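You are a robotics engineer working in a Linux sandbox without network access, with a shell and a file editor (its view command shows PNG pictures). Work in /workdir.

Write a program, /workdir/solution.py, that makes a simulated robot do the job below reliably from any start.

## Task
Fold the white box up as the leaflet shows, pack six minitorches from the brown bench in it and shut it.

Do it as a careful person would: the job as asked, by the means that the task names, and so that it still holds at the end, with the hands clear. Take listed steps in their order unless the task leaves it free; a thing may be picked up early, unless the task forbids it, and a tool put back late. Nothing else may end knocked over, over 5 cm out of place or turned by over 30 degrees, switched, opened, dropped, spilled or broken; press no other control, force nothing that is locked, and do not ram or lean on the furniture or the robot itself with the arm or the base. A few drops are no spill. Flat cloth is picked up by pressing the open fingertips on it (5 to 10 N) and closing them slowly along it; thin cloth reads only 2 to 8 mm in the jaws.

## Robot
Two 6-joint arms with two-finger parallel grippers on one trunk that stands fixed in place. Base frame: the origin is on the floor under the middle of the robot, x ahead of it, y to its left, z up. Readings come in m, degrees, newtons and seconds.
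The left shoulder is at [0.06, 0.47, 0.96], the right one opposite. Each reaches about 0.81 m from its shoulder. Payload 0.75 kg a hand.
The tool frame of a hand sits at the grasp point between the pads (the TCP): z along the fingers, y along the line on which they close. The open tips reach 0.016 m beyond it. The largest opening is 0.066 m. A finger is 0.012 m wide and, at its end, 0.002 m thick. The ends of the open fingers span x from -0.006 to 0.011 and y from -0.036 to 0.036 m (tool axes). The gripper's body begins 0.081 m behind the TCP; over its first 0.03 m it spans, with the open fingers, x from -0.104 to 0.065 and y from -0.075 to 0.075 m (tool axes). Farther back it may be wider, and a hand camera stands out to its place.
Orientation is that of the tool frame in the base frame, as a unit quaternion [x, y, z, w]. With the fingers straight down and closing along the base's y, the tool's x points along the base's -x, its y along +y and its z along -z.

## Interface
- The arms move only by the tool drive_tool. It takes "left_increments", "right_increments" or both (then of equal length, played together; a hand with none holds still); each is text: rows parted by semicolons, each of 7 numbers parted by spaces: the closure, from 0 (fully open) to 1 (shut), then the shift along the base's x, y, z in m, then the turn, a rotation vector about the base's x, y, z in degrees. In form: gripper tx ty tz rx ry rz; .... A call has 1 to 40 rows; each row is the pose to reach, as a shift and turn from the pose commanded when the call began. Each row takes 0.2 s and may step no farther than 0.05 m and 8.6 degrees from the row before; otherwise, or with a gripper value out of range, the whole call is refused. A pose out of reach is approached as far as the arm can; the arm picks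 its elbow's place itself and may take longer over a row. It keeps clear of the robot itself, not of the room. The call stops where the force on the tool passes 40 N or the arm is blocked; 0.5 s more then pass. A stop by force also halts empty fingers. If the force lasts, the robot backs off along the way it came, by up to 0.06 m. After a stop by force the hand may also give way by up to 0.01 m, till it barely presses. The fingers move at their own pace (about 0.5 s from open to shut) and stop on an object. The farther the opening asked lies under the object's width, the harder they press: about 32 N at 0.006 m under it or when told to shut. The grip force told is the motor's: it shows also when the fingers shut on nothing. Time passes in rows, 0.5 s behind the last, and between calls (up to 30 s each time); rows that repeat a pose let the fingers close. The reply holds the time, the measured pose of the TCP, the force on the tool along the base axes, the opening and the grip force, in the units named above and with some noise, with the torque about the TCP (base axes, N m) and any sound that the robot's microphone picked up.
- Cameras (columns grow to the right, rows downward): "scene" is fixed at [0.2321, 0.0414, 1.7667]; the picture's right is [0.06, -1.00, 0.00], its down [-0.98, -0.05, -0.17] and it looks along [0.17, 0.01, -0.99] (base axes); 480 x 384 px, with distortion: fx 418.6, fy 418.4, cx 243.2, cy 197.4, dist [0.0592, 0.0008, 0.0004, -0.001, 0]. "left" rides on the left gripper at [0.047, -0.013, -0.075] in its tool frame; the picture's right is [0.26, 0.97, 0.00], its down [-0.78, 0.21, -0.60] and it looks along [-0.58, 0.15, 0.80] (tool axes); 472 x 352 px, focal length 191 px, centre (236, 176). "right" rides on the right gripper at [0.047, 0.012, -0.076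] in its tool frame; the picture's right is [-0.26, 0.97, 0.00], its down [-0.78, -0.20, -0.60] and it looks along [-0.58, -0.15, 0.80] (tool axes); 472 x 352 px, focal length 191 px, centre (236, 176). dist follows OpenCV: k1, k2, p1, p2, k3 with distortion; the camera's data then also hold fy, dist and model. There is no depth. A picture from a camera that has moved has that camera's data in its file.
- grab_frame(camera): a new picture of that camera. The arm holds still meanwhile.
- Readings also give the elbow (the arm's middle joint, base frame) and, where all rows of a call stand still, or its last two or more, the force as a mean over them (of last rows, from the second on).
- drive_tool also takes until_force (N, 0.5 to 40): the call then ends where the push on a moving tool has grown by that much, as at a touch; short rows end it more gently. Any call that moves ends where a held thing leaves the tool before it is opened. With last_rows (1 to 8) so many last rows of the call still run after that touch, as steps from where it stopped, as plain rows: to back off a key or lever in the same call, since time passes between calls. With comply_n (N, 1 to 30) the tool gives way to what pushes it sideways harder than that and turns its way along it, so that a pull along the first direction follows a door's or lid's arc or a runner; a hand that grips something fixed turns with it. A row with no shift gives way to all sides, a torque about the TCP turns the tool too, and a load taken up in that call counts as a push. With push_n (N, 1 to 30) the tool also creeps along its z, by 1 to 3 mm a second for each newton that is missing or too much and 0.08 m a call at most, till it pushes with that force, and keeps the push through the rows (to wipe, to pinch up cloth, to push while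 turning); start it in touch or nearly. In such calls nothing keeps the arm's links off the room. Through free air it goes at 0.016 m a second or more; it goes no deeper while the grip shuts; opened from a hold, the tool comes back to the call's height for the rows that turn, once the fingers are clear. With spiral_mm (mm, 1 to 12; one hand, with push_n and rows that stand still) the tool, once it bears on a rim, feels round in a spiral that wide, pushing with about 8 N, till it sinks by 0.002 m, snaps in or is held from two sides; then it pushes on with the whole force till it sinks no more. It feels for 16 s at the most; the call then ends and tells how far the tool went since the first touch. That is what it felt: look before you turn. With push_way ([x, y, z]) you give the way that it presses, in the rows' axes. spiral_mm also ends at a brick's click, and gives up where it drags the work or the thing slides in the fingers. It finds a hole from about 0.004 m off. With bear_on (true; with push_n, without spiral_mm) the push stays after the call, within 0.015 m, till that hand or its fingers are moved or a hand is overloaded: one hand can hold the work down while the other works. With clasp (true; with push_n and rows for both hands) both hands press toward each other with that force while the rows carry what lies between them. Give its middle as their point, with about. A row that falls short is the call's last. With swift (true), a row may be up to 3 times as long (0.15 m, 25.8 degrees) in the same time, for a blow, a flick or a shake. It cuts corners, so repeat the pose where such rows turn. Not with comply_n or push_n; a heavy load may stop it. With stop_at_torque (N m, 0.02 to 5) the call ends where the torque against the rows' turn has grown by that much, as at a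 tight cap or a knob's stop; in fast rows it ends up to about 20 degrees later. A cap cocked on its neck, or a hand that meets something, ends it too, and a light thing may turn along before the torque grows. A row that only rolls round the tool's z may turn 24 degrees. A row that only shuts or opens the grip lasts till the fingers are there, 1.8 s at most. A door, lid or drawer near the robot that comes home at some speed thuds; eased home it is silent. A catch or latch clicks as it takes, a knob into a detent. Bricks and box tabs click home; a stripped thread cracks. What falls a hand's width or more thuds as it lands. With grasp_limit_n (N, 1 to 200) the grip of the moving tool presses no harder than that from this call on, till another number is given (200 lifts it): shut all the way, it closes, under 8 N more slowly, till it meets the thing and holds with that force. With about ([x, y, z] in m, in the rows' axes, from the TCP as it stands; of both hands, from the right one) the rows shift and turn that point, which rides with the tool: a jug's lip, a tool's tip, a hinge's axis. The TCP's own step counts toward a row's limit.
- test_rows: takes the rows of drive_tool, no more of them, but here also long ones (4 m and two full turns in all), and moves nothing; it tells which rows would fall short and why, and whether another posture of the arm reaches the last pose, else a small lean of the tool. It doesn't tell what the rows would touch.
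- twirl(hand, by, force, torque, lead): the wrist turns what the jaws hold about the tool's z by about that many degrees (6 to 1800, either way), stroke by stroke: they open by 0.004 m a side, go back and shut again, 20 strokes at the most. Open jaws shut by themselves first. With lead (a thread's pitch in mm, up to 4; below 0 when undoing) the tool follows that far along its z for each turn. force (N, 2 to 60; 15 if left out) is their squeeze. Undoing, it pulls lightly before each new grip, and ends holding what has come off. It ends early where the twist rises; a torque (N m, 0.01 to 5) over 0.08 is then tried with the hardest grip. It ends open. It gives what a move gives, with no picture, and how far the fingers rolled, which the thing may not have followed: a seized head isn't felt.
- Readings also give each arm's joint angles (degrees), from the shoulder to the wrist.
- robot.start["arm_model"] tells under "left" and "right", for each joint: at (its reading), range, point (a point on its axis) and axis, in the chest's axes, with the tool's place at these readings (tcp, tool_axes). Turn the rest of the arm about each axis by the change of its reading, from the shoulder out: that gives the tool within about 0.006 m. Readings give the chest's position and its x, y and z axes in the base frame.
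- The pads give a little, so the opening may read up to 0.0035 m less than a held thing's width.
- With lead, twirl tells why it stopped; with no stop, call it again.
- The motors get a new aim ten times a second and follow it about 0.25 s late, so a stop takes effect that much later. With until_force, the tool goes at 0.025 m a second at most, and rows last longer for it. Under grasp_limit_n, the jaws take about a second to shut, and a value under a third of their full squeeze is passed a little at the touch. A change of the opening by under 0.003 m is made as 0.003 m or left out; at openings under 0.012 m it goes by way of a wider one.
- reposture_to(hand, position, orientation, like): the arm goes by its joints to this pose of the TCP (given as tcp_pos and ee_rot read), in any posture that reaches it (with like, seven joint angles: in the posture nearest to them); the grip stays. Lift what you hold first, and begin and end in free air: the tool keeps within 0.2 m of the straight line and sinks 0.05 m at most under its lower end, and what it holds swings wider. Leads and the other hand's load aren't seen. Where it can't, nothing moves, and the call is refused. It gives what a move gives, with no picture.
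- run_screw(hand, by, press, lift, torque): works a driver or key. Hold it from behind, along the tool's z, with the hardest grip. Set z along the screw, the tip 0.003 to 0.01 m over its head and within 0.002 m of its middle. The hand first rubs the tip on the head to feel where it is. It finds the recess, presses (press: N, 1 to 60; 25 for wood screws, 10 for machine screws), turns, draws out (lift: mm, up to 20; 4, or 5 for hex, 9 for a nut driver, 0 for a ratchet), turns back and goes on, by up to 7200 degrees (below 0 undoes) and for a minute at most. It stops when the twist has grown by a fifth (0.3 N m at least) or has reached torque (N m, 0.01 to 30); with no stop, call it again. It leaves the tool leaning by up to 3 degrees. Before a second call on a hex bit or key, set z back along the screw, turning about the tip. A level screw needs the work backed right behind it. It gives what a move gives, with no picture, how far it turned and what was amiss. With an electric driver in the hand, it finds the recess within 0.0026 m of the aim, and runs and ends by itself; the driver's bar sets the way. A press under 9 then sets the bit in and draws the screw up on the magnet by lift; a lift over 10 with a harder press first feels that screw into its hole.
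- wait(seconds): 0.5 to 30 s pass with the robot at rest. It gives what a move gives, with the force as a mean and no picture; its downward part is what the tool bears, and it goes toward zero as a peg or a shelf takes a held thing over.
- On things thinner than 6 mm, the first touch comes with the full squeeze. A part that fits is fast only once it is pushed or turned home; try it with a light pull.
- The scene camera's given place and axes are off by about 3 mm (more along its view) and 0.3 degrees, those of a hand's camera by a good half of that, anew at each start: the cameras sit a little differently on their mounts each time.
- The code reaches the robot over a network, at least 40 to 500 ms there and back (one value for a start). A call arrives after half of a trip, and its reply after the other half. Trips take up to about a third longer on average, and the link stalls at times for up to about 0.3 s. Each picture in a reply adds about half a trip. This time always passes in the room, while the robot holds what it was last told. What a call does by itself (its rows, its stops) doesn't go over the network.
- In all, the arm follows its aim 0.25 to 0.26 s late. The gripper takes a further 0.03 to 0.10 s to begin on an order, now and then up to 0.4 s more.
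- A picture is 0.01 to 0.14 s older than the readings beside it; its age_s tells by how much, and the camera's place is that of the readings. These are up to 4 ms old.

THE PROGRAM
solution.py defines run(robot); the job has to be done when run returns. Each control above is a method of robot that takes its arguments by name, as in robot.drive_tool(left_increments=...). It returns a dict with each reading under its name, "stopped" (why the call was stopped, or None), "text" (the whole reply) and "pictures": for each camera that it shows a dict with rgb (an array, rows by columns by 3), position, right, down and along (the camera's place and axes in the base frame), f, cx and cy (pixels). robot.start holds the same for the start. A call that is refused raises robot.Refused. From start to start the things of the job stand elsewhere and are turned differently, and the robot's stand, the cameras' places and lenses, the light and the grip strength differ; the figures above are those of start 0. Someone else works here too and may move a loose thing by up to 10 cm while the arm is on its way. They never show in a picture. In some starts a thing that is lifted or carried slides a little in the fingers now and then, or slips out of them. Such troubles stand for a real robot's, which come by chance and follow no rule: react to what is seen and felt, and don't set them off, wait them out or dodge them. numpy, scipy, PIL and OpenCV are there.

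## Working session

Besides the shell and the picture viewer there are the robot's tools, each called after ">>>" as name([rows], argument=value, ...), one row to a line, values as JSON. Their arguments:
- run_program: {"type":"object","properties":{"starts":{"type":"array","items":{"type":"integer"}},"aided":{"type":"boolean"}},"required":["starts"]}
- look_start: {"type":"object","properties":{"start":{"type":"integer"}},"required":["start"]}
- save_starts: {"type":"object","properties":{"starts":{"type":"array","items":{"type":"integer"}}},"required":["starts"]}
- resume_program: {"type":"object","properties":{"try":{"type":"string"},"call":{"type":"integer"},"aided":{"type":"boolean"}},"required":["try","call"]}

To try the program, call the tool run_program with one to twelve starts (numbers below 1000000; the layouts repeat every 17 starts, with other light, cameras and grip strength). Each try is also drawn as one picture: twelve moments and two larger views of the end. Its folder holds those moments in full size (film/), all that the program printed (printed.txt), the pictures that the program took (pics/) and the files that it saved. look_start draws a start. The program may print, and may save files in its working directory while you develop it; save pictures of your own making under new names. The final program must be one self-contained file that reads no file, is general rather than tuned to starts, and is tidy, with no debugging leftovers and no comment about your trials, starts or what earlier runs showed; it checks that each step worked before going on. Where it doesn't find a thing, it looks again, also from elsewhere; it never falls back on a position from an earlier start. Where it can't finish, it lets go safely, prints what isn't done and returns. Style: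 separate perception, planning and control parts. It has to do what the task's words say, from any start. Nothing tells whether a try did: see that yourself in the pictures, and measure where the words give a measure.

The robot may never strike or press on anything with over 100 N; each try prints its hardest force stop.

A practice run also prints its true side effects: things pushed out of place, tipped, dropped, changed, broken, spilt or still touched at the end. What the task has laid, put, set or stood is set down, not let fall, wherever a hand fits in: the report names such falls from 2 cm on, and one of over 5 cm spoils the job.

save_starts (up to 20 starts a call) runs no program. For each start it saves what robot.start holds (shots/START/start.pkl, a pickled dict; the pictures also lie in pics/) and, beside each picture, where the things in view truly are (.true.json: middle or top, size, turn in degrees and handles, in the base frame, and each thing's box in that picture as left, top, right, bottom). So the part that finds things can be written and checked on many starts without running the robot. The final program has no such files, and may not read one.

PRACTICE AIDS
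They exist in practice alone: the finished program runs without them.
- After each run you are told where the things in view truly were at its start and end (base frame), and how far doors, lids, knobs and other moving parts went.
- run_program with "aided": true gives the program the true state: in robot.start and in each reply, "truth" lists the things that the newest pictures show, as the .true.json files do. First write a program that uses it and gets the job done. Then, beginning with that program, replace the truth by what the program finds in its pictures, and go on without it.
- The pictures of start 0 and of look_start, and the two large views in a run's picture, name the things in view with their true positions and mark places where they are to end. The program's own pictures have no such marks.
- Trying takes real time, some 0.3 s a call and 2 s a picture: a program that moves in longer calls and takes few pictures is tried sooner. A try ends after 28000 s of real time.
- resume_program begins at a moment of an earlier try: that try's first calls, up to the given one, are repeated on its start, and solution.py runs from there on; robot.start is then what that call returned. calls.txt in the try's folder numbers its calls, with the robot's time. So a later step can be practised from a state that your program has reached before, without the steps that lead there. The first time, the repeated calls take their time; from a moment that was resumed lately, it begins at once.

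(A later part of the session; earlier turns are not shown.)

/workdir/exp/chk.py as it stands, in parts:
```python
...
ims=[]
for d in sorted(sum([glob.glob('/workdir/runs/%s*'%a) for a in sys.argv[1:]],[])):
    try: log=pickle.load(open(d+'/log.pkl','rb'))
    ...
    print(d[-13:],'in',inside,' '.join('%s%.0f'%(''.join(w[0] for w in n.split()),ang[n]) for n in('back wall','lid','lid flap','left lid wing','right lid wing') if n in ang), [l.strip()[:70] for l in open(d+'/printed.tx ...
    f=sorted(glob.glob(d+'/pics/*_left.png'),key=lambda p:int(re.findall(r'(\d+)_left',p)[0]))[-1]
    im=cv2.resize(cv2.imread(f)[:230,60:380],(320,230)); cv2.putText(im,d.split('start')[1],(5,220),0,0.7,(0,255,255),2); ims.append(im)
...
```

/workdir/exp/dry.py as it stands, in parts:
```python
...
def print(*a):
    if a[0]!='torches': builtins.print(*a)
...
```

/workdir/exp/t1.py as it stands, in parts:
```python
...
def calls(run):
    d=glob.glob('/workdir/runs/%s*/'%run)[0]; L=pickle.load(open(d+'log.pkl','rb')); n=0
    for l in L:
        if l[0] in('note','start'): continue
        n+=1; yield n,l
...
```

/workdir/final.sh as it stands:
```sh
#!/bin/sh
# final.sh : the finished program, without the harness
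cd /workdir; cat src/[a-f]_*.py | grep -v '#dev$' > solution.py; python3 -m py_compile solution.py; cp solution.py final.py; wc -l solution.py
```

```bash
cd /workdir; grep -v "see#.* ok " runs/081_start9/trace.txt | sed 's/front89 ridge8. inner9. //' | cut -c1-170
```

```text
chose ('far side', 0, -1, 15)
#495 1298s took far side l[102   1  14] e[1 1 1] g1.9/33 F4 | 342 122 741 y-1 t0 FFE90 FS90 back31 NBE91 FBE91
  see#499 left BAD 0.47 x1  d(-1 0 0) back30 lid3/1 flap70/69 NBE90/91 NW91/90 FBE92 FW90
  see#499 left BAD 0.47 x0  d(-1 0 0) back30 lid3/1 flap70/69 NBE90/91 NW91/90 FBE92 FW90
  see#499 left BAD 0.03 x5  d(87 184 -36) back30 lid3/1 flap70/69 NBE90/91 NW91/90 FBE92 FW90
#501 1312s there | 431 120 741 y-22 t0 NW90 flap69 NBE91
chose ('far side', 35, 1, 0)
#504 1321s took far side l[101  34  17] e[ 0 -1  4] g1.9/33 F-0 | 431 120 742 y-22 t0 front89 ridge87 FS89 back32 NBE91 FBE91 FW90
#508 1330s there | 344 115 741 y-1 t0 NS89 back32 NW90 flap69 NBE91 FBE91 FW90
chose ('far side', 0, 1, 0)
#511 1339s took far side l[102   0  16] e[0 0 2] g1.9/33 F2 | 345 115 741 y-1 t0 FS90 back32 NBE91 FBE91 FW90
#515 1347s there | 303 43 741 y-23 t0 NS89 back32 NW90 flap69 NBE91 FBE91 FW90
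chose ('far side', 0, 1, 0)
#518 1354s took far side l[101   2  15] e[-1  2  1] g1.9/33 F1 | 303 43 742 y-22 t0 FS90 back32 NBE91 FBE91 FW90
#522 1363s there | 337 113 741 y0 t0 NS89 back32 NW90 flap69 NBE91 FBE91 FW90
#526 1378s horn l[  0 336 128] e[-1  1 -2] g0.0/26 F2 r[ -1 -83  34] e[-1 -2 -4] g19.8/1 F5 | 337 111 741 y0 t0 NS89 FS90 flap69 FBE91
#527 1386s up l[ 2 77 70] e[ 2 -2  3] g66.1/0 F6 r[ -1 -82  32] e[-1 -2 -7] g19.8/1 F3 | 338 110 741 y0 t0 back90 lid39 NBE91 FBE91 FW90
#529 1391s behind l[ 1 70 59] e[ 1  3 -1] g66.1/0 F5 r[   0 -147  135] e[ 0  0 -1] g64.2/0 F-4 | 338 110 741 y0 t0 ridge87 back91 NW90 flap69 lid53 NBE91 FBE91 FW90
#530 1395s low l[ 0 69 59] e[ 0  1 -2] g66.1/0 F3 r[  1 -79  84] e[1 1 2] g64.2/1 F2 | 338 110 741 y0 t0 back90 flap70 lid71 NBE91 FBE91
#532 1399s pushed l[ 1 69 59] e[ 1  1 -2] g66.1/0 F4 r[  0 -54  83] e[0 0 1] g25.1/1 F5 | 336 114 741 y0 t0 back86 flap113 lid78 NBE89 FBE89
#533 1400s in l[ 1 69 58] e[ 1  1 -2] g66.1/0 F4 r[  0 -57  68] e[0 0 0] g22.8/3 F5 | 337 114 741 y0 t0 back86 flap111 lid83 NBE89 FBE89
#535 1406s pressed l[ 1 68 58] e[ 1  1 -2] g66.1/0 F2 r[ -2 -90  40] e[-2 -2 -6] g52.1/1 F7 | 337 114 741 y0 t0 back90 flap88 lid92 NBE93 FBE90
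  see#543 right BAD 0.59 x1  d(-10 -2 -0) back90 lid92/93 flap70/88 NBE90 NW91/90 FBE90 FW90/90
The end
```

```bash
cd /workdir; awk 'length>120 && !/#dev$/' src/*.py; ./final.sh; grep -n "tell\|#dev\|open(" solution.py | head
```

```text
2320 solution.py
3:Perception fits a model of the box to its outline in the pictures, which also tells the errors of the arms and the
557:    telling = good | card_ends(card, within) | (beyond > 0.72 * card).all(1) | card_ends(within, beyond)
558:    return [values[good] for values in (owner, flat, seen, normals, blur)], max(telling.sum(), len(good) / 3)
600:    """The poses of the torches in a picture, each with whether it shows whole; dark panels tell touching ones apart."""
748:        """Take some creases to stand near one of these sets of angles, likely the first, till a picture tells which."""
2251:        """Press the lid down and leave it; the height at which the fingertip comes to rest tells whether it is home."""
```

>>> run_program(starts=[124,125,126,127,128,129,130,131,132,133,134,135], aided=false)

```text
start 124: the program ran to its end; ended at 1169 s after 423 calls; force stops 0; side effects: none; picture: runs/082_start124/film.png
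truly, at the start (base frame, m): white box middle [0.492, 0.245, 0.741], turned -20.0 degrees; minitorch middle [0.541, 0.003, 0.749], turned 2.0 degrees; white box inside top [0.493, 0.246, 0.743], turned -20.0 degrees; minitorch middle [0.641, -0.084, 0.749], turned 27.0 degrees; minitorch middle [0.382, -0.16, 0.749], turned 14.0 degrees; minitorch middle [0.535, -0.083, 0.749], turned 31.0 degrees; minitorch middle [0.493, -0.17, 0.749], turned -2.0 degrees; minitorch middle [0.373, -0.078, 0.749], turned -11.0 degrees; white box left front ear middle [0.336, 0.182, 0.741], turned to -0.0 degrees (shut 90.0, open 0.0); white box inner wall middle [0.436, 0.09, 0.741], turned to -0.0 degrees (shut 90.0, open 0.0); white box wall top middle [0.445, 0.115, 0.741], turned to -0.0 degrees (shut 90.0, open 0.0); white box front wall middle [0.454, 0.141, 0.741], turned to -0.0 degrees (shut 90.0, open 0.0); white box left side middle [0.374, 0.288, 0.741], turned to 0.0 degrees (shut 90.0, open 0.0); white box right front ear middle [0.572, 0.096, 0.741], turned to -0.0 degrees (shut 90.0, open 0.0); white box left back ear middle [0.412, 0.391, 0.741], turned to 0.0 degrees (shut 90.0, open 0.0); white box right side middle [0.61, 0.202, 0.741], turned to 0.0 degrees (shut 90.0, open 0.0)
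truly, at the end (base frame, m): white box middle [0.337, 0.119, 0.741], turned -1.0 degrees; white box inside top [0.337, 0.121, 0.743], turned -1.0 degrees; white box back wall middle [0.338, 0.207, 0.766], turned to 87.5 degrees (shut 90.0, open 0.0)
truly, parts that move: white box left front ear turns from 90 (shut) to 0 (open) degrees: -0 at the start, -0.1 to 139.9 on the way, 89.6 at the end; white box inner wall turns from 90 (shut) to 0 (open) degrees: -0 at the start, -0 to 109.7 on the way, 93.2 at the end; white box wall top turns from 90 (shut) to 0 (open) degrees: -0 at the start, -0.2 to 96.6 on the way, 85.9 at the end; white box front wall turns from 90 (shut) to 0 (open) degrees: -0 at the start, -2.1 to 91.7 on the way, 89.4 at the end; white box left side turns from 90 (shut) to 0 (open) degrees: 0 at the start, 0 to 116.6 on the way, 89.5 at the end; white box right front ear turns from 90 (shut) to 0 (open) degrees: -0 at the start, -0.1 to 140.7 on the way, 89.6 at the end; white box left back ear turns from 90 (shut) to 0 (open) degrees: 0 at the start, 0 to 160.9 on the way, 90.4 at the end; white box right side turns from 90 (shut) to 0 (open) degrees: 0 at the start, 0 to 117.6 on the way, 89.5 at the end
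The box is folded, packed and shut.

start 125: the program ran to its end; ended at 1253 s after 419 calls; force stops 0; side effects: none; picture: runs/082_start125/film.png
truly, at the start (base frame, m): white box middle [0.413, 0.16, 0.741], turned 14.0 degrees; minitorch middle [0.306, -0.113, 0.749], turned 7.0 degrees; white box inside top [0.413, 0.162, 0.743], turned 14.0 degrees; minitorch middle [0.457, -0.189, 0.749], turned -4.0 degrees; minitorch middle [0.467, -0.099, 0.749], turned -6.0 degrees; minitorch middle [0.567, -0.158, 0.749], turned 15.0 degrees; minitorch middle [0.607, -0.085, 0.749], turned 6.0 degrees; minitorch middle [0.346, -0.174, 0.749], turned 18.0 degrees; white box left side middle [0.291, 0.13, 0.741], turned to 0.0 degrees (shut 90.0, open 0.0); white box left front ear middle [0.318, 0.021, 0.741], turned to -0.0 degrees (shut 90.0, open 0.0); white box left back ear middle [0.265, 0.237, 0.741], turned to 0.0 degrees (shut 90.0, open 0.0); white box inner wall middle [0.453, 0.0, 0.741], turned to -0.0 degrees (shut 90.0, open 0.0); white box front wall middle [0.44, 0.052, 0.741], turned to -0.0 degrees (shut 90.0, open 0.0); white box wall top middle [0.446, 0.026, 0.741], turned to -0.0 degrees (shut 90.0, open 0.0); white box back wall middle [0.386, 0.268, 0.741], turned to -0.0 degrees (shut 90.0, open 0.0); white box left lid wing middle [0.248, 0.345, 0.741], turned to 0.0 degrees (shut 90.0, open 0.0)
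truly, at the end (base frame, m): white box middle [0.331, 0.124, 0.741], turned 1.0 degrees; white box inside top [0.331, 0.126, 0.743], turned 1.0 degrees; white box back wall middle [0.33, 0.212, 0.766], turned to 87.6 degrees (shut 90.0, open 0.0)
truly, parts that move: white box left side turns from 90 (shut) to 0 (open) degrees: 0 at the start, 0 to 117.2 on the way, 89.5 at the end; white box left front ear turns from 90 (shut) to 0 (open) degrees: -0 at the start, -0 to 140.3 on the way, 89.6 at the end; white box left back ear turns from 90 (shut) to 0 (open) degrees: 0 at the start, 0 to 160 on the way, 91.2 at the end; white box inner wall turns from 90 (shut) to 0 (open) degrees: -0 at the start, -0 to 109 on the way, 91.6 at the end; white box front wall turns from 90 (shut) to 0 (open) degrees: -0 at the start, -0.4 to 91.6 on the way, 89.4 at the end; white box wall top turns from 90 (shut) to 0 (open) degrees: -0 at the start, -0.2 to 97.6 on the way, 87.6 at the end; white box back wall turns from 90 (shut) to 0 (open) degrees: -0 at the start, -0.6 to 90.6 on the way, 87.6 at the end; white box left lid wing turns from 90 (shut) to 0 (open) degrees: 0 at the start, 0 to 157.3 on the way, 89.4 at the end
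The box is folded, packed and shut.

start 126: the program ran to its end; ended at 1249 s after 422 calls; force stops 0; side effects: none; picture: runs/082_start126/film.png
truly, at the start (base frame, m): white box middle [0.4, 0.202, 0.741], turned -13.0 degrees; minitorch middle [0.35, -0.117, 0.749], turned 9.0 degrees; white box inside top [0.4, 0.203, 0.743], turned -13.0 degrees; minitorch middle [0.563, -0.013, 0.749], turned 2.0 degrees; minitorch middle [0.567, -0.07, 0.749], turned 5.0 degrees; minitorch middle [0.319, -0.021, 0.749], turned 3.0 degrees; minitorch middle [0.436, -0.061, 0.749], turned 3.0 degrees; minitorch middle [0.468, -0.149, 0.749], turned 1.0 degrees; white box front wall middle [0.375, 0.094, 0.741], turned to -0.0 degrees (shut 90.0, open 0.0); white box left side middle [0.277, 0.23, 0.741], turned to 0.0 degrees (shut 90.0, open 0.0); white box wall top middle [0.369, 0.067, 0.741], turned to -0.0 degrees (shut 90.0, open 0.0); white box back wall middle [0.424, 0.31, 0.741], turned to -0.0 degrees (shut 90.0, open 0.0); white box left front ear middle [0.253, 0.12, 0.741], turned to -0.0 degrees (shut 90.0, open 0.0); white box inner wall middle [0.363, 0.041, 0.741], turned to -0.0 degrees (shut 90.0, open 0.0); white box right side middle [0.522, 0.174, 0.741], turned to 0.0 degrees (shut 90.0, open 0.0); white box right front ear middle [0.497, 0.064, 0.741], turned to -0.0 degrees (shut 90.0, open 0.0)
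truly, at the end (base frame, m): white box middle [0.339, 0.123, 0.741], turned -1.0 degrees; white box inside top [0.339, 0.125, 0.743], turned -1.0 degrees; white box back wall middle [0.341, 0.21, 0.766], turned to 87.6 degrees (shut 90.0, open 0.0)
truly, parts that move: white box front wall turns from 90 (shut) to 0 (open) degrees: -0 at the start, -1.6 to 91.5 on the way, 89.4 at the end; white box left side turns from 90 (shut) to 0 (open) degrees: 0 at the start, 0 to 117.5 on the way, 89.5 at the end; white box wall top turns from 90 (shut) to 0 (open) degrees: -0 at the start, -0.2 to 96.7 on the way, 87.6 at the end; white box back wall turns from 90 (shut) to 0 (open) degrees: -0 at the start, -0.5 to 90.6 on the way, 87.6 at the end; white box left front ear turns from 90 (shut) to 0 (open) degrees: -0 at the start, -0.4 to 139.1 on the way, 89.6 at the end; white box inner wall turns from 90 (shut) to 0 (open) degrees: -0 at the start, -0 to 108.5 on the way, 91.5 at the end; white box right side turns from 90 (shut) to 0 (open) degrees: 0 at the start, 0 to 124 on the way, 89.5 at the end; white box right front ear turns from 90 (shut) to 0 (open) degrees: -0 at the start, -0.3 to 140.2 on the way, 89.6 at the end
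A mishap (shut the box): the box is not seen where it was.
The box is folded, packed and shut.

start 127: the program ran to its end; ended at 1126 s after 420 calls; force stops 0; side effects: none; picture: runs/082_start127/film.png
truly, at the start (base frame, m): white box middle [0.447, 0.112, 0.741], turned 9.0 degrees; minitorch middle [0.315, -0.227, 0.749], turned -3.0 degrees; white box inside top [0.447, 0.113, 0.743], turned 9.0 degrees; minitorch middle [0.605, -0.206, 0.749], turned -24.0 degrees; minitorch middle [0.589, -0.129, 0.749], turned -2.0 degrees; minitorch middle [0.439, -0.246, 0.749], turned 16.0 degrees; minitorch middle [0.467, -0.144, 0.749], turned -22.0 degrees; minitorch middle [0.323, -0.162, 0.749], turned 8.0 degrees; white box left front ear middle [0.342, -0.02, 0.741], turned to -0.0 degrees (shut 90.0, open 0.0); white box left side middle [0.323, 0.091, 0.741], turned to 0.0 degrees (shut 90.0, open 0.0); white box front wall middle [0.465, 0.002, 0.741], turned to -0.0 degrees (shut 90.0, open 0.0); white box wall top middle [0.47, -0.025, 0.741], turned to -0.0 degrees (shut 90.0, open 0.0); white box inner wall middle [0.474, -0.051, 0.741], turned to -0.0 degrees (shut 90.0, open 0.0); white box left back ear middle [0.305, 0.2, 0.741], turned to 0.0 degrees (shut 90.0, open 0.0); white box back wall middle [0.429, 0.221, 0.741], turned to -0.0 degrees (shut 90.0, open 0.0); white box right front ear middle [0.589, 0.021, 0.741], turned to -0.0 degrees (shut 90.0, open 0.0)
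truly, at the end (base frame, m): white box middle [0.336, 0.121, 0.741], turned 0.0 degrees; white box inside top [0.336, 0.123, 0.743], turned 0.0 degrees; white box back wall middle [0.336, 0.209, 0.766], turned to 87.5 degrees (shut 90.0, open 0.0)
truly, parts that move: white box left front ear turns from 90 (shut) to 0 (open) degrees: -0 at the start, -0.2 to 140 on the way, 89.6 at the end; white box left side turns from 90 (shut) to 0 (open) degrees: 0 at the start, 0 to 116.6 on the way, 89.5 at the end; white box front wall turns from 90 (shut) to 0 (open) degrees: -0 at the start, -0.6 to 91.6 on the way, 89.4 at the end; white box wall top turns from 90 (shut) to 0 (open) degrees: -0 at the start, -0.2 to 97.3 on the way, 87.8 at the end; white box inner wall turns from 90 (shut) to 0 (open) degrees: -0 at the start, -0 to 108.5 on the way, 91.3 at the end; white box left back ear turns from 90 (shut) to 0 (open) degrees: 0 at the start, 0 to 160.2 on the way, 90.7 at the end; white box back wall turns from 90 (shut) to 0 (open) degrees: -0 at the start, -0.3 to 90.6 on the way, 87.5 at the end; white box right front ear turns from 90 (shut) to 0 (open) degrees: -0 at the start, -0.6 to 139.9 on the way, 89.6 at the end
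The box is folded, packed and shut.

start 128: the program ran to its end; ended at 1313 s after 426 calls; force stops 0; side effects: none; picture: runs/082_start128/film.png
truly, at the start (base frame, m): white box middle [0.363, 0.215, 0.741], turned 1.0 degrees; minitorch middle [0.407, -0.172, 0.749], turned 22.0 degrees; white box inside top [0.363, 0.217, 0.743], turned 1.0 degrees; minitorch middle [0.415, -0.083, 0.749], turned 14.0 degrees; minitorch middle [0.29, -0.018, 0.749], turned 13.0 degrees; minitorch middle [0.516, -0.168, 0.749], turned 2.0 degrees; minitorch middle [0.304, -0.121, 0.749], turned -11.0 degrees; minitorch middle [0.53, -0.027, 0.749], turned 30.0 degrees; white box front wall middle [0.365, 0.104, 0.741], turned to -0.0 degrees (shut 90.0, open 0.0); white box wall top middle [0.365, 0.077, 0.741], turned to -0.0 degrees (shut 90.0, open 0.0); white box right side middle [0.489, 0.217, 0.741], turned to 0.0 degrees (shut 90.0, open 0.0); white box inner wall middle [0.365, 0.05, 0.741], turned to -0.0 degrees (shut 90.0, open 0.0); white box right front ear middle [0.49, 0.104, 0.741], turned to -0.0 degrees (shut 90.0, open 0.0); white box left side middle [0.237, 0.213, 0.741], turned to 0.0 degrees (shut 90.0, open 0.0); white box back wall middle [0.361, 0.326, 0.741], turned to -0.0 degrees (shut 90.0, open 0.0); white box left front ear middle [0.239, 0.101, 0.741], turned to -0.0 degrees (shut 90.0, open 0.0)
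truly, at the end (base frame, m): white box middle [0.342, 0.121, 0.741], turned 0.0 degrees; white box inside top [0.342, 0.123, 0.743], turned 0.0 degrees; black plug middle [0.441, 0.73, 0.746], turned -90.0 degrees; white box back wall middle [0.342, 0.209, 0.766], turned to 87.6 degrees (shut 90.0, open 0.0)
truly, parts that move: white box front wall turns from 90 (shut) to 0 (open) degrees: -0 at the start, -0.2 to 91.6 on the way, 89.4 at the end; white box wall top turns from 90 (shut) to 0 (open) degrees: -0 at the start, -0.2 to 96.4 on the way, 86.2 at the end; white box right side turns from 90 (shut) to 0 (open) degrees: 0 at the start, 0 to 121.5 on the way, 89.5 at the end; white box inner wall turns from 90 (shut) to 0 (open) degrees: -0 at the start, -0 to 108.3 on the way, 92.9 at the end; white box right front ear turns from 90 (shut) to 0 (open) degrees: -0 at the start, -0.5 to 140 on the way, 89.6 at the end; white box left side turns from 90 (shut) to 0 (open) degrees: 0 at the start, 0 to 116.9 on the way, 89.5 at the end; white box back wall turns from 90 (shut) to 0 (open) degrees: -0 at the start, -0.2 to 90.6 on the way, 87.6 at the end; white box left front ear turns from 90 (shut) to 0 (open) degrees: -0 at the start, -0.3 to 140.1 on the way, 89.6 at the end
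The box is folded, packed and shut.

start 129: the program ran to its end; ended at 1225 s after 403 calls; force stops 0; side effects: none; picture: runs/082_start129/film.png
truly, at the start (base frame, m): white box middle [0.441, 0.169, 0.741], turned -2.0 degrees; minitorch middle [0.594, -0.131, 0.749], turned -19.0 degrees; white box inside top [0.441, 0.17, 0.743], turned -2.0 degrees; minitorch middle [0.325, -0.145, 0.749], turned 14.0 degrees; minitorch middle [0.563, -0.066, 0.749], turned -7.0 degrees; minitorch middle [0.319, -0.052, 0.749], turned 4.0 degrees; minitorch middle [0.415, -0.06, 0.749], turned -1.0 degrees; minitorch middle [0.456, -0.12, 0.749], turned 10.0 degrees; white box left side middle [0.316, 0.174, 0.741], turned to 0.0 degrees (shut 90.0, open 0.0); white box left front ear middle [0.311, 0.061, 0.741], turned to -0.0 degrees (shut 90.0, open 0.0); white box front wall middle [0.437, 0.058, 0.741], turned to -0.0 degrees (shut 90.0, open 0.0); white box left back ear middle [0.32, 0.284, 0.741], turned to 0.0 degrees (shut 90.0, open 0.0); white box wall top middle [0.436, 0.031, 0.741], turned to -0.0 degrees (shut 90.0, open 0.0); white box inner wall middle [0.435, 0.004, 0.741], turned to -0.0 degrees (shut 90.0, open 0.0); white box back wall middle [0.446, 0.279, 0.741], turned to -0.0 degrees (shut 90.0, open 0.0); white box right side middle [0.567, 0.164, 0.741], turned to 0.0 degrees (shut 90.0, open 0.0)
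truly, at the end (base frame, m): white box middle [0.343, 0.117, 0.741], turned -1.0 degrees; white box inside top [0.343, 0.119, 0.743], turned -1.0 degrees; white box back wall middle [0.344, 0.205, 0.766], turned to 87.6 degrees (shut 90.0, open 0.0)
truly, parts that move: white box left side turns from 90 (shut) to 0 (open) degrees: 0 at the start, 0 to 121.5 on the way, 89.5 at the end; white box left front ear turns from 90 (shut) to 0 (open) degrees: -0 at the start, -0 to 139.6 on the way, 89.6 at the end; white box front wall turns from 90 (shut) to 0 (open) degrees: -0 at the start, -2.1 to 91.6 on the way, 89.4 at the end; white box left back ear turns from 90 (shut) to 0 (open) degrees: 0 at the start, 0 to 160.7 on the way, 90.9 at the end; white box wall top turns from 90 (shut) to 0 (open) degrees: -0 at the start, -0.2 to 97.5 on the way, 87.5 at the end; white box inner wall turns from 90 (shut) to 0 (open) degrees: -0 at the start, -0 to 108.8 on the way, 91.6 at the end; white box back wall turns from 90 (shut) to 0 (open) degrees: -0 at the start, -0.3 to 90.6 on the way, 87.6 at the end; white box right side turns from 90 (shut) to 0 (open) degrees: 0 at the start, 0 to 116.5 on the way, 89.5 at the end
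The box is folded, packed and shut.

start 130: the program ran to its end; ended at 1152 s after 416 calls; force stops 0; side effects: none; picture: runs/082_start130/film.png
truly, at the start (base frame, m): white box middle [0.45, 0.154, 0.741], turned 29.0 degrees; minitorch middle [0.326, -0.194, 0.749], turned 17.0 degrees; white box inside top [0.449, 0.155, 0.743], turned 29.0 degrees; minitorch middle [0.612, -0.125, 0.749], turned 14.0 degrees; minitorch middle [0.458, -0.099, 0.749], turned -7.0 degrees; minitorch middle [0.347, -0.081, 0.749], turned -14.0 degrees; minitorch middle [0.539, -0.238, 0.749], turned 18.0 degrees; minitorch middle [0.42, -0.189, 0.749], turned -1.0 degrees; white box left side middle [0.339, 0.094, 0.741], turned to 0.0 degrees (shut 90.0, open 0.0); white box left front ear middle [0.393, -0.005, 0.742], turned to -0.0 degrees (shut 90.0, open 0.0); white box left back ear middle [0.287, 0.191, 0.742], turned to 0.0 degrees (shut 90.0, open 0.0); white box front wall middle [0.503, 0.057, 0.742], turned to -0.0 degrees (shut 90.0, open 0.0); white box back wall middle [0.397, 0.251, 0.741], turned to 0.0 degrees (shut 90.0, open 0.0); white box wall top middle [0.516, 0.033, 0.742], turned to -0.0 degrees (shut 90.0, open 0.0); white box left lid wing middle [0.243, 0.291, 0.741], turned to 0.0 degrees (shut 90.0, open 0.0); white box inner wall middle [0.529, 0.009, 0.742], turned to -0.0 degrees (shut 90.0, open 0.0)
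truly, at the end (base frame, m): white box middle [0.336, 0.118, 0.741], turned 0.0 degrees; white box inside top [0.336, 0.119, 0.743], turned 0.0 degrees; black plug middle [0.492, 0.68, 0.746], turned -90.0 degrees; white box back wall middle [0.337, 0.205, 0.766], turned to 87.5 degrees (shut 90.0, open 0.0)
truly, parts that move: white box left side turns from 90 (shut) to 0 (open) degrees: 0 at the start, 0 to 116.6 on the way, 89.5 at the end; white box left front ear turns from 90 (shut) to 0 (open) degrees: -0 at the start, -0.4 to 140.1 on the way, 89.6 at the end; white box left back ear turns from 90 (shut) to 0 (open) degrees: 0 at the start, 0 to 159.7 on the way, 90.4 at the end; white box front wall turns from 90 (shut) to 0 (open) degrees: -0 at the start, -0.7 to 91.7 on the way, 89.4 at the end; white box back wall turns from 90 (shut) to 0 (open) degrees: 0 at the start, -0.5 to 90.6 on the way, 87.5 at the end; white box wall top turns from 90 (shut) to 0 (open) degrees: -0 at the start, -0.2 to 97.2 on the way, 87.1 at the end; white box left lid wing turns from 90 (shut) to 0 (open) degrees: 0 at the start, 0 to 158.2 on the way, 89.3 at the end; white box inner wall turns from 90 (shut) to 0 (open) degrees: -0 at the start, -0 to 108.1 on the way, 92 at the end
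The box is folded, packed and shut.

start 131: the program ran to its end; ended at 1171 s after 447 calls; force stops 0; side effects: none; picture: runs/082_start131/film.png
truly, at the start (base frame, m): white box middle [0.415, 0.083, 0.741], turned -16.0 degrees; minitorch middle [0.431, -0.276, 0.749], turned -9.0 degrees; white box inside top [0.415, 0.084, 0.743], turned -16.0 degrees; minitorch middle [0.624, -0.267, 0.749], turned -19.0 degrees; minitorch middle [0.582, -0.098, 0.749], turned -10.0 degrees; minitorch middle [0.359, -0.198, 0.749], turned 4.0 degrees; minitorch middle [0.334, -0.263, 0.749], turned -19.0 degrees; minitorch middle [0.461, -0.193, 0.749], turned 4.0 degrees; white box front wall middle [0.384, -0.024, 0.741], turned to -0.0 degrees (shut 90.0, open 0.0); white box left side middle [0.294, 0.118, 0.741], turned to 0.0 degrees (shut 90.0, open 0.0); white box left front ear middle [0.263, 0.01, 0.741], turned to -0.0 degrees (shut 90.0, open 0.0); white box wall top middle [0.376, -0.05, 0.741], turned to -0.0 degrees (shut 90.0, open 0.0); white box inner wall middle [0.368, -0.076, 0.741], turned to -0.0 degrees (shut 90.0, open 0.0); white box back wall middle [0.446, 0.189, 0.741], turned to -0.0 degrees (shut 90.0, open 0.0); white box left back ear middle [0.326, 0.224, 0.741], turned to 0.0 degrees (shut 90.0, open 0.0); white box right side middle [0.536, 0.047, 0.741], turned to 0.0 degrees (shut 90.0, open 0.0)
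truly, at the end (base frame, m): white box middle [0.34, 0.123, 0.741], turned 0.0 degrees; white box inside top [0.34, 0.125, 0.743], turned 0.0 degrees; black plug middle [0.492, 0.63, 0.746], turned -90.0 degrees; white box back wall middle [0.341, 0.211, 0.766], turned to 87.4 degrees (shut 90.0, open 0.0)
truly, parts that move: white box front wall turns from 90 (shut) to 0 (open) degrees: -0 at the start, -1.4 to 91.5 on the way, 89.4 at the end; white box left side turns from 90 (shut) to 0 (open) degrees: 0 at the start, 0 to 118.5 on the way, 89.4 at the end; white box left front ear turns from 90 (shut) to 0 (open) degrees: -0 at the start, -0.3 to 140 on the way, 89.6 at the end; white box wall top turns from 90 (shut) to 0 (open) degrees: -0 at the start, -0.2 to 97.4 on the way, 86.8 at the end; white box inner wall turns from 90 (shut) to 0 (open) degrees: -0 at the start, -0 to 108.5 on the way, 92.3 at the end; white box back wall turns from 90 (shut) to 0 (open) degrees: -0 at the start, -0.3 to 90.5 on the way, 87.4 at the end; white box left back ear turns from 90 (shut) to 0 (open) degrees: 0 at the start, 0 to 160.2 on the way, 89.8 at the end; white box right side turns from 90 (shut) to 0 (open) degrees: 0 at the start, 0 to 118 on the way, 89.4 at the end
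The box is folded, packed and shut.

start 132: the program ran to its end; ended at 1352 s after 464 calls; force stops 0; side effects: none; picture: runs/082_start132/film.png
truly, at the start (base frame, m): white box middle [0.459, 0.209, 0.741], turned -22.0 degrees; minitorch middle [0.317, -0.107, 0.749], turned -26.0 degrees; white box inside top [0.46, 0.21, 0.743], turned -22.0 degrees; minitorch middle [0.354, -0.184, 0.749], turned 15.0 degrees; minitorch middle [0.544, -0.228, 0.749], turned -25.0 degrees; minitorch middle [0.448, -0.166, 0.749], turned 18.0 degrees; minitorch middle [0.49, -0.068, 0.749], turned -1.0 degrees; minitorch middle [0.545, -0.153, 0.749], turned 12.0 degrees; white box left front ear middle [0.301, 0.152, 0.741], turned to -0.0 degrees (shut 90.0, open 0.0); white box front wall middle [0.417, 0.106, 0.741], turned to -0.0 degrees (shut 90.0, open 0.0); white box wall top middle [0.407, 0.081, 0.741], turned to -0.0 degrees (shut 90.0, open 0.0); white box inner wall middle [0.397, 0.056, 0.741], turned to -0.0 degrees (shut 90.0, open 0.0); white box left side middle [0.343, 0.256, 0.741], turned to 0.0 degrees (shut 90.0, open 0.0); white box right front ear middle [0.533, 0.057, 0.741], turned to -0.0 degrees (shut 90.0, open 0.0); white box left back ear middle [0.385, 0.358, 0.741], turned to 0.0 degrees (shut 90.0, open 0.0); white box back wall middle [0.501, 0.311, 0.741], turned to -0.0 degrees (shut 90.0, open 0.0)
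truly, at the end (base frame, m): white box middle [0.335, 0.122, 0.741], turned 0.0 degrees; white box inside top [0.335, 0.124, 0.743], turned 0.0 degrees; white box back wall middle [0.336, 0.209, 0.766], turned to 87.7 degrees (shut 90.0, open 0.0)
truly, parts that move: white box left front ear turns from 90 (shut) to 0 (open) degrees: -0 at the start, -0.1 to 140 on the way, 89.6 at the end; white box front wall turns from 90 (shut) to 0 (open) degrees: -0 at the start, -1.1 to 91.6 on the way, 89.4 at the end; white box wall top turns from 90 (shut) to 0 (open) degrees: -0 at the start, -0.2 to 96.6 on the way, 86.4 at the end; white box inner wall turns from 90 (shut) to 0 (open) degrees: -0 at the start, -0 to 109.5 on the way, 92.7 at the end; white box left side turns from 90 (shut) to 0 (open) degrees: 0 at the start, 0 to 116.8 on the way, 89.5 at the end; white box right front ear turns from 90 (shut) to 0 (open) degrees: -0 at the start, -0.3 to 140.1 on the way, 89.6 at the end; white box left back ear turns from 90 (shut) to 0 (open) degrees: 0 at the start, 0 to 160.4 on the way, 91.5 at the end; white box back wall turns from 90 (shut) to 0 (open) degrees: -0 at the start, -1.4 to 90.6 on the way, 87.7 at the end
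The box is folded, packed and shut.

start 133: the program ran to its end; ended at 1211 s after 440 calls; force stops 0; side effects: none; picture: runs/082_start133/film.png
truly, at the start (base frame, m): white box middle [0.419, 0.134, 0.741], turned 13.0 degrees; minitorch middle [0.423, -0.244, 0.749], turned 14.0 degrees; white box inside top [0.418, 0.135, 0.743], turned 13.0 degrees; minitorch middle [0.454, -0.142, 0.749], turned 21.0 degrees; minitorch middle [0.312, -0.119, 0.749], turned -27.0 degrees; minitorch middle [0.597, -0.17, 0.749], turned 1.0 degrees; minitorch middle [0.571, -0.249, 0.749], turned 7.0 degrees; minitorch middle [0.318, -0.213, 0.749], turned -2.0 degrees; white box left front ear middle [0.323, -0.005, 0.741], turned to -0.0 degrees (shut 90.0, open 0.0); white box left side middle [0.297, 0.105, 0.741], turned to 0.0 degrees (shut 90.0, open 0.0); white box front wall middle [0.444, 0.026, 0.741], turned to -0.0 degrees (shut 90.0, open 0.0); white box wall top middle [0.451, -0.001, 0.741], turned to -0.0 degrees (shut 90.0, open 0.0); white box inner wall middle [0.457, -0.027, 0.741], turned to -0.0 degrees (shut 90.0, open 0.0); white box left back ear middle [0.271, 0.212, 0.741], turned to 0.0 degrees (shut 90.0, open 0.0); white box back wall middle [0.393, 0.241, 0.741], turned to -0.0 degrees (shut 90.0, open 0.0); white box right front ear middle [0.567, 0.053, 0.741], turned to -0.0 degrees (shut 90.0, open 0.0)
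truly, at the end (base frame, m): white box middle [0.335, 0.123, 0.741], turned -1.0 degrees; white box inside top [0.335, 0.124, 0.743], turned -1.0 degrees; white box back wall middle [0.336, 0.21, 0.766], turned to 87.4 degrees (shut 90.0, open 0.0)
truly, parts that move: white box left front ear turns from 90 (shut) to 0 (open) degrees: -0 at the start, -0 to 139.9 on the way, 89.6 at the end; white box left side turns from 90 (shut) to 0 (open) degrees: 0 at the start, 0 to 115.9 on the way, 89.5 at the end; white box front wall turns from 90 (shut) to 0 (open) degrees: -0 at the start, -0.5 to 91.6 on the way, 89.4 at the end; white box wall top turns from 90 (shut) to 0 (open) degrees: -0 at the start, -0.2 to 97.3 on the way, 86.9 at the end; white box inner wall turns from 90 (shut) to 0 (open) degrees: -0 at the start, -0 to 109.2 on the way, 92.2 at the end; white box left back ear turns from 90 (shut) to 0 (open) degrees: 0 at the start, 0 to 159.4 on the way, 89.7 at the end; white box back wall turns from 90 (shut) to 0 (open) degrees: -0 at the start, -0.5 to 90.6 on the way, 87.4 at the end; white box right front ear turns from 90 (shut) to 0 (open) degrees: -0 at the start, -0.7 to 140.1 on the way, 89.6 at the end
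A mishap (pack six torches): the box is not seen where it was.
The box is folded, packed and shut.

start 134: the program ran to its end; ended at 1098 s after 420 calls; force stops 0; side effects: none; picture: runs/082_start134/film.png
truly, at the start (base frame, m): white box middle [0.456, 0.08, 0.741], turned 13.0 degrees; minitorch middle [0.449, -0.163, 0.749], turned 0.0 degrees; white box inside top [0.456, 0.082, 0.743], turned 13.0 degrees; minitorch middle [0.599, -0.152, 0.749], turned 18.0 degrees; minitorch middle [0.454, -0.239, 0.749], turned 19.0 degrees; minitorch middle [0.318, -0.129, 0.749], turned -11.0 degrees; minitorch middle [0.348, -0.237, 0.749], turned 20.0 degrees; minitorch middle [0.593, -0.246, 0.749], turned -14.0 degrees; white box left side middle [0.333, 0.053, 0.741], turned to 0.0 degrees (shut 90.0, open 0.0); white box left front ear middle [0.358, -0.057, 0.741], turned to -0.0 degrees (shut 90.0, open 0.0); white box left back ear middle [0.309, 0.16, 0.741], turned to 0.0 degrees (shut 90.0, open 0.0); white box front wall middle [0.48, -0.028, 0.741], turned to -0.0 degrees (shut 90.0, open 0.0); white box back wall middle [0.432, 0.188, 0.741], turned to -0.0 degrees (shut 90.0, open 0.0); white box wall top middle [0.486, -0.055, 0.741], turned to -0.0 degrees (shut 90.0, open 0.0); white box inner wall middle [0.492, -0.081, 0.741], turned to -0.0 degrees (shut 90.0, open 0.0); white box left lid wing middle [0.295, 0.269, 0.741], turned to 0.0 degrees (shut 90.0, open 0.0)
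truly, at the end (base frame, m): white box middle [0.339, 0.121, 0.741], turned 0.0 degrees; white box inside top [0.339, 0.122, 0.743], turned 0.0 degrees; black plug middle [0.492, 0.68, 0.746], turned -90.0 degrees; white box back wall middle [0.339, 0.208, 0.766], turned to 87.4 degrees (shut 90.0, open 0.0)
truly, parts that move: white box left side turns from 90 (shut) to 0 (open) degrees: 0 at the start, 0 to 116.6 on the way, 89.5 at the end; white box left front ear turns from 90 (shut) to 0 (open) degrees: -0 at the start, -0.1 to 139.9 on the way, 89.6 at the end; white box left back ear turns from 90 (shut) to 0 (open) degrees: 0 at the start, 0 to 160.7 on the way, 89.7 at the end; white box front wall turns from 90 (shut) to 0 (open) degrees: -0 at the start, -0.9 to 91.7 on the way, 89.4 at the end; white box back wall turns from 90 (shut) to 0 (open) degrees: -0 at the start, -0.3 to 90.6 on the way, 87.4 at the end; white box wall top turns from 90 (shut) to 0 (open) degrees: -0 at the start, -0.2 to 97.1 on the way, 86.6 at the end; white box inner wall turns from 90 (shut) to 0 (open) degrees: -0 at the start, -0 to 109.2 on the way, 92.6 at the end; white box left lid wing turns from 90 (shut) to 0 (open) degrees: 0 at the start, 0 to 156.9 on the way, 89.1 at the end
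The box is folded, packed and shut.

start 135: the program ran to its end; ended at 1303 s after 434 calls; force stops 0; side effects: none; picture: runs/082_start135/film.png
truly, at the start (base frame, m): white box middle [0.416, 0.111, 0.741], turned 17.0 degrees; minitorch middle [0.628, -0.207, 0.749], turned 0.0 degrees; white box inside top [0.415, 0.112, 0.743], turned 17.0 degrees; minitorch middle [0.319, -0.118, 0.749], turned 9.0 degrees; minitorch middle [0.555, -0.135, 0.749], turned 0.0 degrees; minitorch middle [0.324, -0.195, 0.749], turned 7.0 degrees; minitorch middle [0.45, -0.134, 0.749], turned -11.0 degrees; minitorch middle [0.469, -0.214, 0.749], turned -2.0 degrees; white box left side middle [0.296, 0.074, 0.741], turned to 0.0 degrees (shut 90.0, open 0.0); white box left front ear middle [0.329, -0.033, 0.741], turned to -0.0 degrees (shut 90.0, open 0.0); white box front wall middle [0.448, 0.005, 0.741], turned to -0.0 degrees (shut 90.0, open 0.0); white box wall top middle [0.456, -0.021, 0.741], turned to -0.0 degrees (shut 90.0, open 0.0); white box left back ear middle [0.263, 0.179, 0.741], turned to 0.0 degrees (shut 90.0, open 0.0); white box inner wall middle [0.464, -0.047, 0.741], turned to -0.0 degrees (shut 90.0, open 0.0); white box back wall middle [0.383, 0.217, 0.741], turned to -0.0 degrees (shut 90.0, open 0.0); white box right side middle [0.536, 0.148, 0.741], turned to 0.0 degrees (shut 90.0, open 0.0)
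truly, at the end (base frame, m): white box middle [0.336, 0.123, 0.741], turned 0.0 degrees; white box inside top [0.336, 0.125, 0.743], turned 0.0 degrees; white box back wall middle [0.336, 0.211, 0.766], turned to 87.5 degrees (shut 90.0, open 0.0)
truly, parts that move: white box left side turns from 90 (shut) to 0 (open) degrees: 0 at the start, 0 to 116.9 on the way, 89.5 at the end; white box left front ear turns from 90 (shut) to 0 (open) degrees: -0 at the start, -0.2 to 140.3 on the way, 89.6 at the end; white box front wall turns from 90 (shut) to 0 (open) degrees: -0 at the start, -0.3 to 91.6 on the way, 89.4 at the end; white box wall top turns from 90 (shut) to 0 (open) degrees: -0 at the start, -0.2 to 97.6 on the way, 87.4 at the end; white box left back ear turns from 90 (shut) to 0 (open) degrees: 0 at the start, 0 to 159.8 on the way, 90.5 at the end; white box inner wall turns from 90 (shut) to 0 (open) degrees: -0 at the start, -0 to 109.3 on the way, 91.7 at the end; white box back wall turns from 90 (shut) to 0 (open) degrees: -0 at the start, -0.5 to 90.6 on the way, 87.5 at the end; white box right side turns from 90 (shut) to 0 (open) degrees: 0 at the start, 0 to 123.2 on the way, 89.5 at the end
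The box is folded, packed and shut.
```

```bash
cd /workdir; ls runs/082_start124/ runs/082_start124/film; ls runs/082_start124/pics | grep png | sort -n | tail -9; cat > exp/chk2.py <<'E'
# chk2.py prefix : last left picture with torches seen (before shutting) | last left picture
import sys,glob,re,numpy as np,cv2
A=[];Bs=[]
for d in sorted(glob.glob('/workdir/runs/%s*'%sys.argv[1])):
    fs=sorted(glob.glob(d+'/pics/*_left.png'),key=lambda p:int(re.findall(r'(\d+)_left',p)[0]))
    def green(f):
        im=cv2.imread(f).astype(float)[:230,60:380]+8; return (im[...,1]>1.45*np.maximum(im[...,0],im[...,2])).sum()
    f=next(f for f in fs[::-1] if green(f)>500)
    for L,g in ((A,f),(Bs,fs[-1])):
        im=cv2.imread(g)[:230,60:380].copy(); cv2.putText(im,d.split('start')[1]+' #'+re.findall(r'(\d+)_left',g)[0],(5,220),0,0.6,(0,255,255),2); L.append(im)
for n,ims in (('a',A),('b',Bs)):
    while len(ims)%4: ims.append(ims[0]*0)
    cv2.imwrite('/workdir/v/%s.png'%n,np.vstack([np.hstack(ims[k:k+4]) for k in range(0,len(ims),4)]))
E
python3 exp/chk2.py 082_
```

```text
runs/082_start124/:
calls.txt
film
film.png
pics
printed.txt
solution.py

runs/082_start124/film:
00_0s.png
01_29s.png
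02_90s.png
03_142s.png
04_210s.png
05_343s.png
06_461s.png
07_714s.png
08_800s.png
09_885s.png
10_1054s.png
11_1169s.png
424_left.png
430_left.png
435_left.png
437_left.png
439_left.png
442_right.png
461_left.png
464_right.png
467_left.png
```

View /workdir/v/a.png

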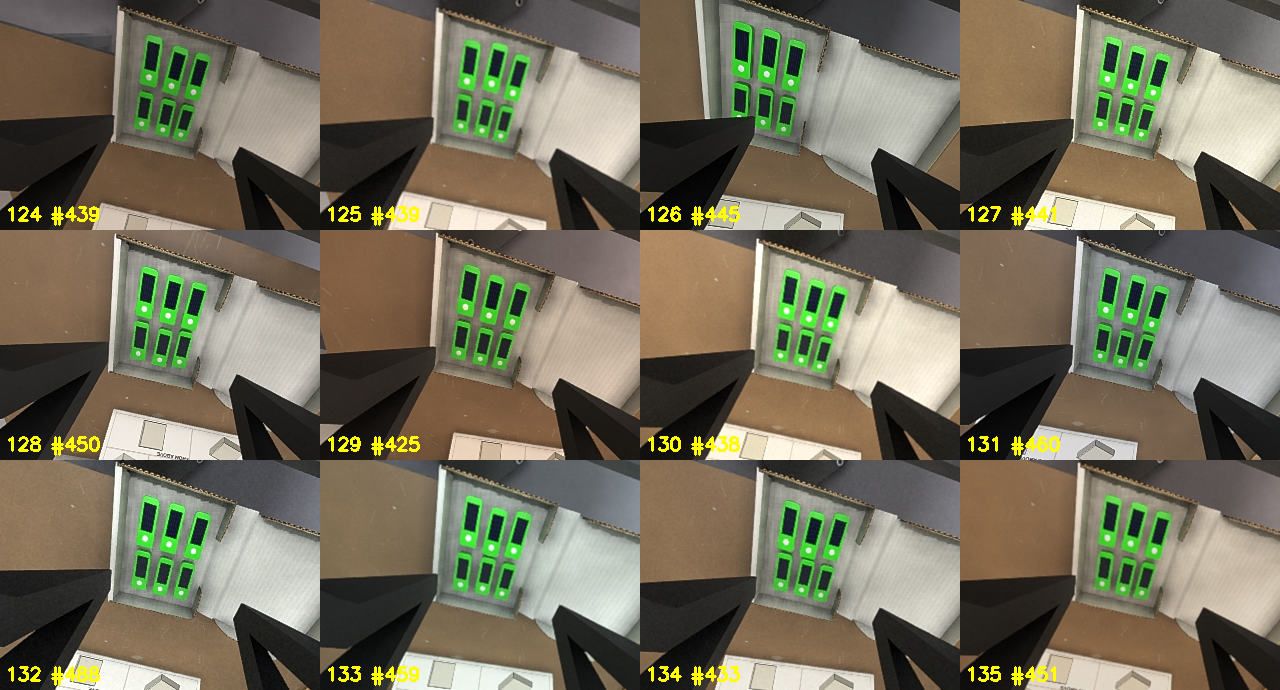

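View /workdir/v/b.png

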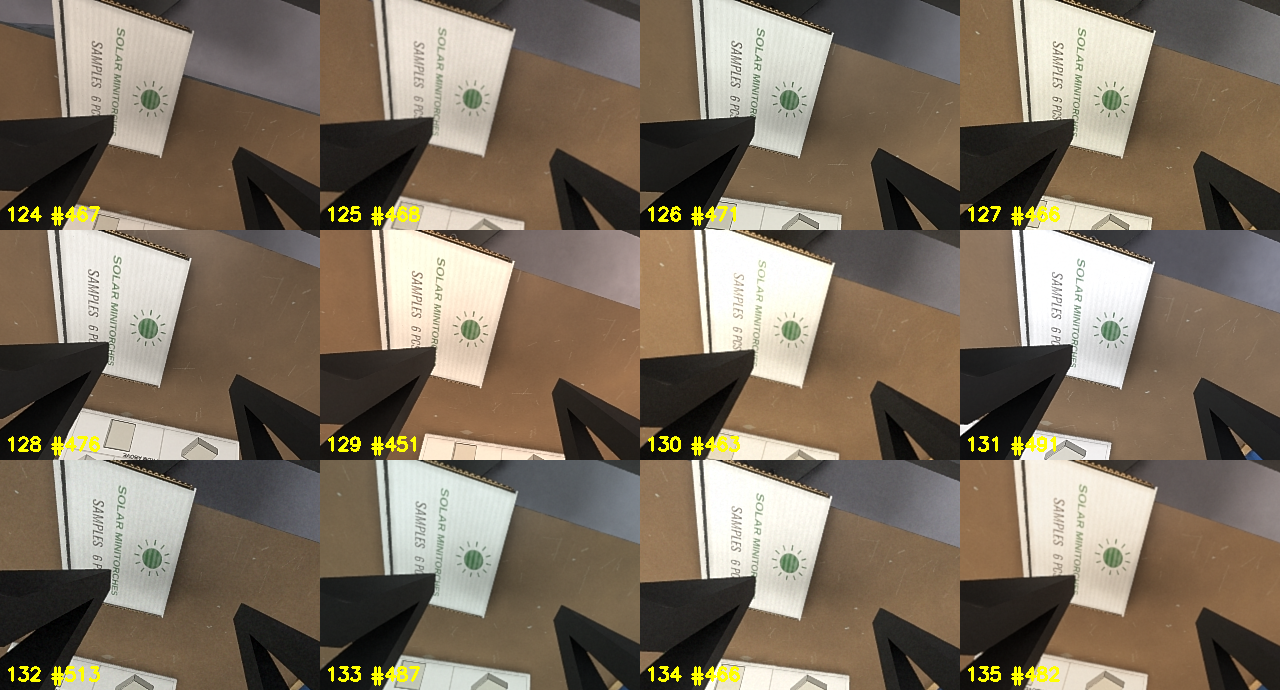

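```bash
cd /workdir; tail -32 runs/082_start126/calls.txt | cut -c1-70 | head -16; ls runs/082_start126/pics | grep png | sort -n | tail -12 | tr '\n' ' '; echo; python3 - <<'E'
import re
L=[l for l in open('/workdir/runs/082_start133/calls.txt')]
for a,b in zip(L,L[1:]):
    if 'grab_frame' in a and 'grab_frame' in b and a.split()[-1]==b.split()[-1]: print(a.strip()[:80],'|',b.strip()[:80])
E
ls runs/082_start133/pics | grep png | sort -n | tr '\n' ' '
```

```text
391 1145.8 s grab_frame
392 1148.8 s drive_tool
393 1151.1 s drive_tool
394 1155.1 s drive_tool
395 1161.3 s drive_tool
396 1161.6 s grab_frame
397 1168.5 s drive_tool
398 1173.0 s drive_tool
399 1173.4 s grab_frame
400 1174.5 s grab_frame
401 1178.7 s drive_tool
402 1187.2 s drive_tool
403 1190.0 s drive_tool
404 1192.0 s drive_tool
405 1196.5 s drive_tool
406 1198.4 s drive_tool
424_right.png 431_left.png 433_left.png 435_left.png 438_right.png 439_right.png 445_left.png 448_right.png 449_right.png 465_left.png 468_right.png 471_left.png 
72 178.4 s grab_frame | 73 179.1 s grab_frame
373 1040.5 s grab_frame | 374 1040.9 s grab_frame
000_left.png 000_right.png 000_scene.png 003_scene.png 006_right.png 010_left.png 013_scene.png 015_left.png 018_scene.png 020_left.png 031_left.png 039_left.png 052_left.png 055_left.png 065_left.png 074_left.png 082_left.png 094_left.png 096_left.png 098_right.png 101_left.png 112_left.png 114_right.png 117_left.png 127_left.png 129_right.png 131_left.png 142_left.png 144_right.png 147_left.png 156_left.png 158_scene.png 160_left.png 162_scene.png 164_left.png 178_right.png 181_left.png 183_left.png 210_left.png 212_right.png 224_left.png 227_right.png 230_left.png 243_left.png 245_right.png 249_left.png 264_left.png 266_right.png 269_left.png 284_left.png 286_left.png 288_scene.png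 290_left.png 295_left.png 301_left.png 303_scene.png 305_right.png 317_left.png 319_scene.png 321_left.png 327_left.png 332_left.png 334_scene.png 336_right.png 348_left.png 350_scene.png 352_left.png 358_left.png 364_left.png 366_scene.png 368_right.png 374_right.png 382_left.png 384_scene.png 386_right.png 397_left.png 399_scene.png 401_left.png 405_left.png 410_left.png 412_scene.png 414_right.png 419_right.png 420_right.png 428_left.png 430_left.png 435_left.png 438_left.png 440_scene.png 442_right.png 448_right.png 455_left.png 457_left.png 459_left.png 462_right.png 481_left.png 484_right.png 487_left.png 
```

View /workdir/runs/082_start133/film.png

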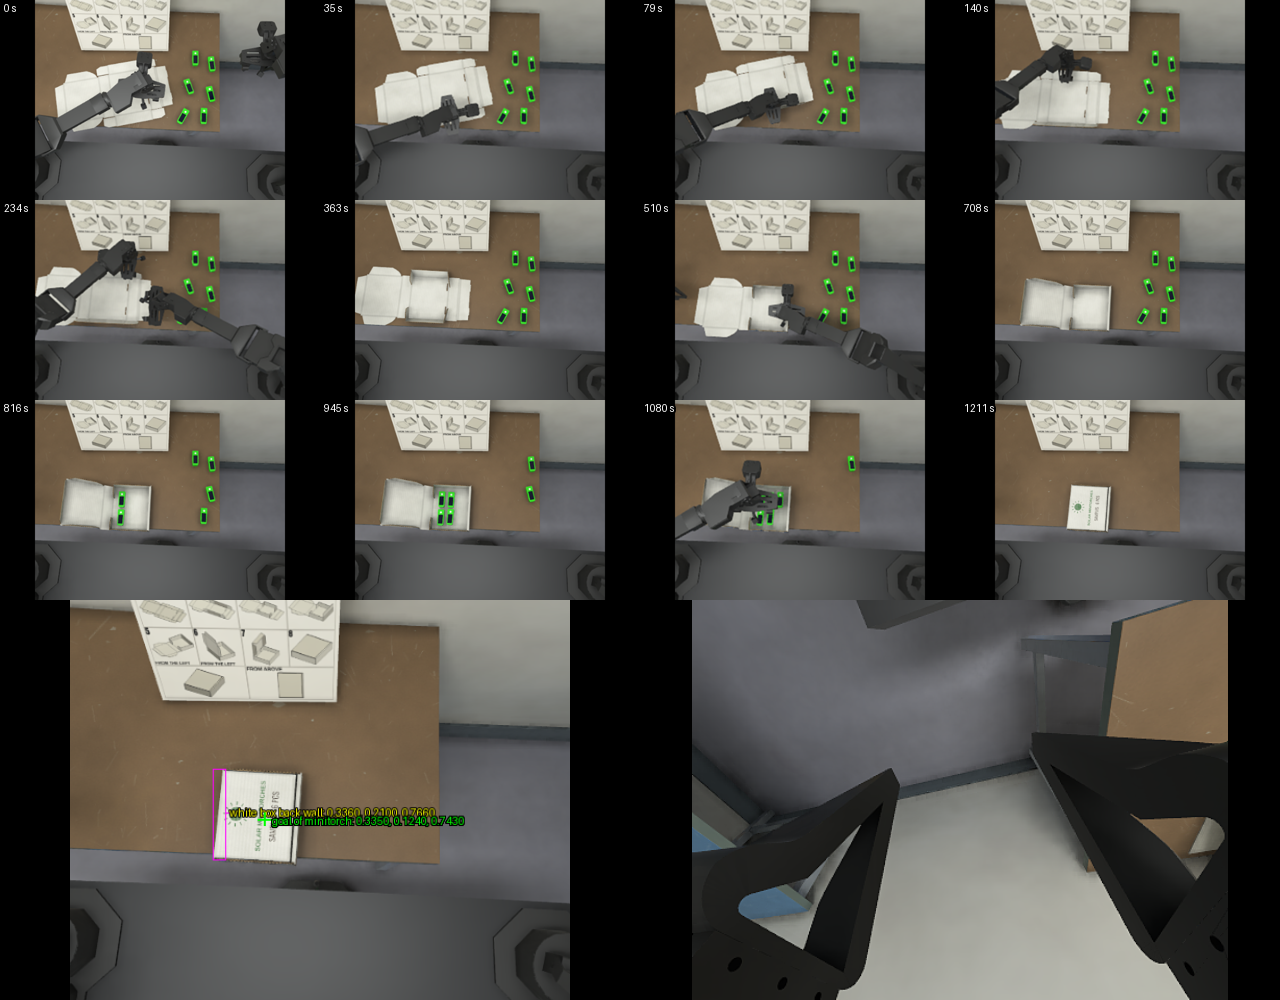

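```bash
cd /workdir; python3 - <<'E'
import cv2,numpy as np
rows=[]
for d,fs in (('126',['435_left','439_right','445_left']),('133',['410_left','420_right','430_left'])):
    r=[]
    for f in fs:
        im=cv2.imread(f'/workdir/runs/082_start{d}/pics/{f}.png'); cv2.putText(im,d+' '+f,(5,340),0,0.6,(0,255,255),2); r.append(im)
    rows.append(np.hstack(r))
cv2.imwrite('/workdir/v/a.png',np.vstack(rows))
E
```

```text
(no output)
```

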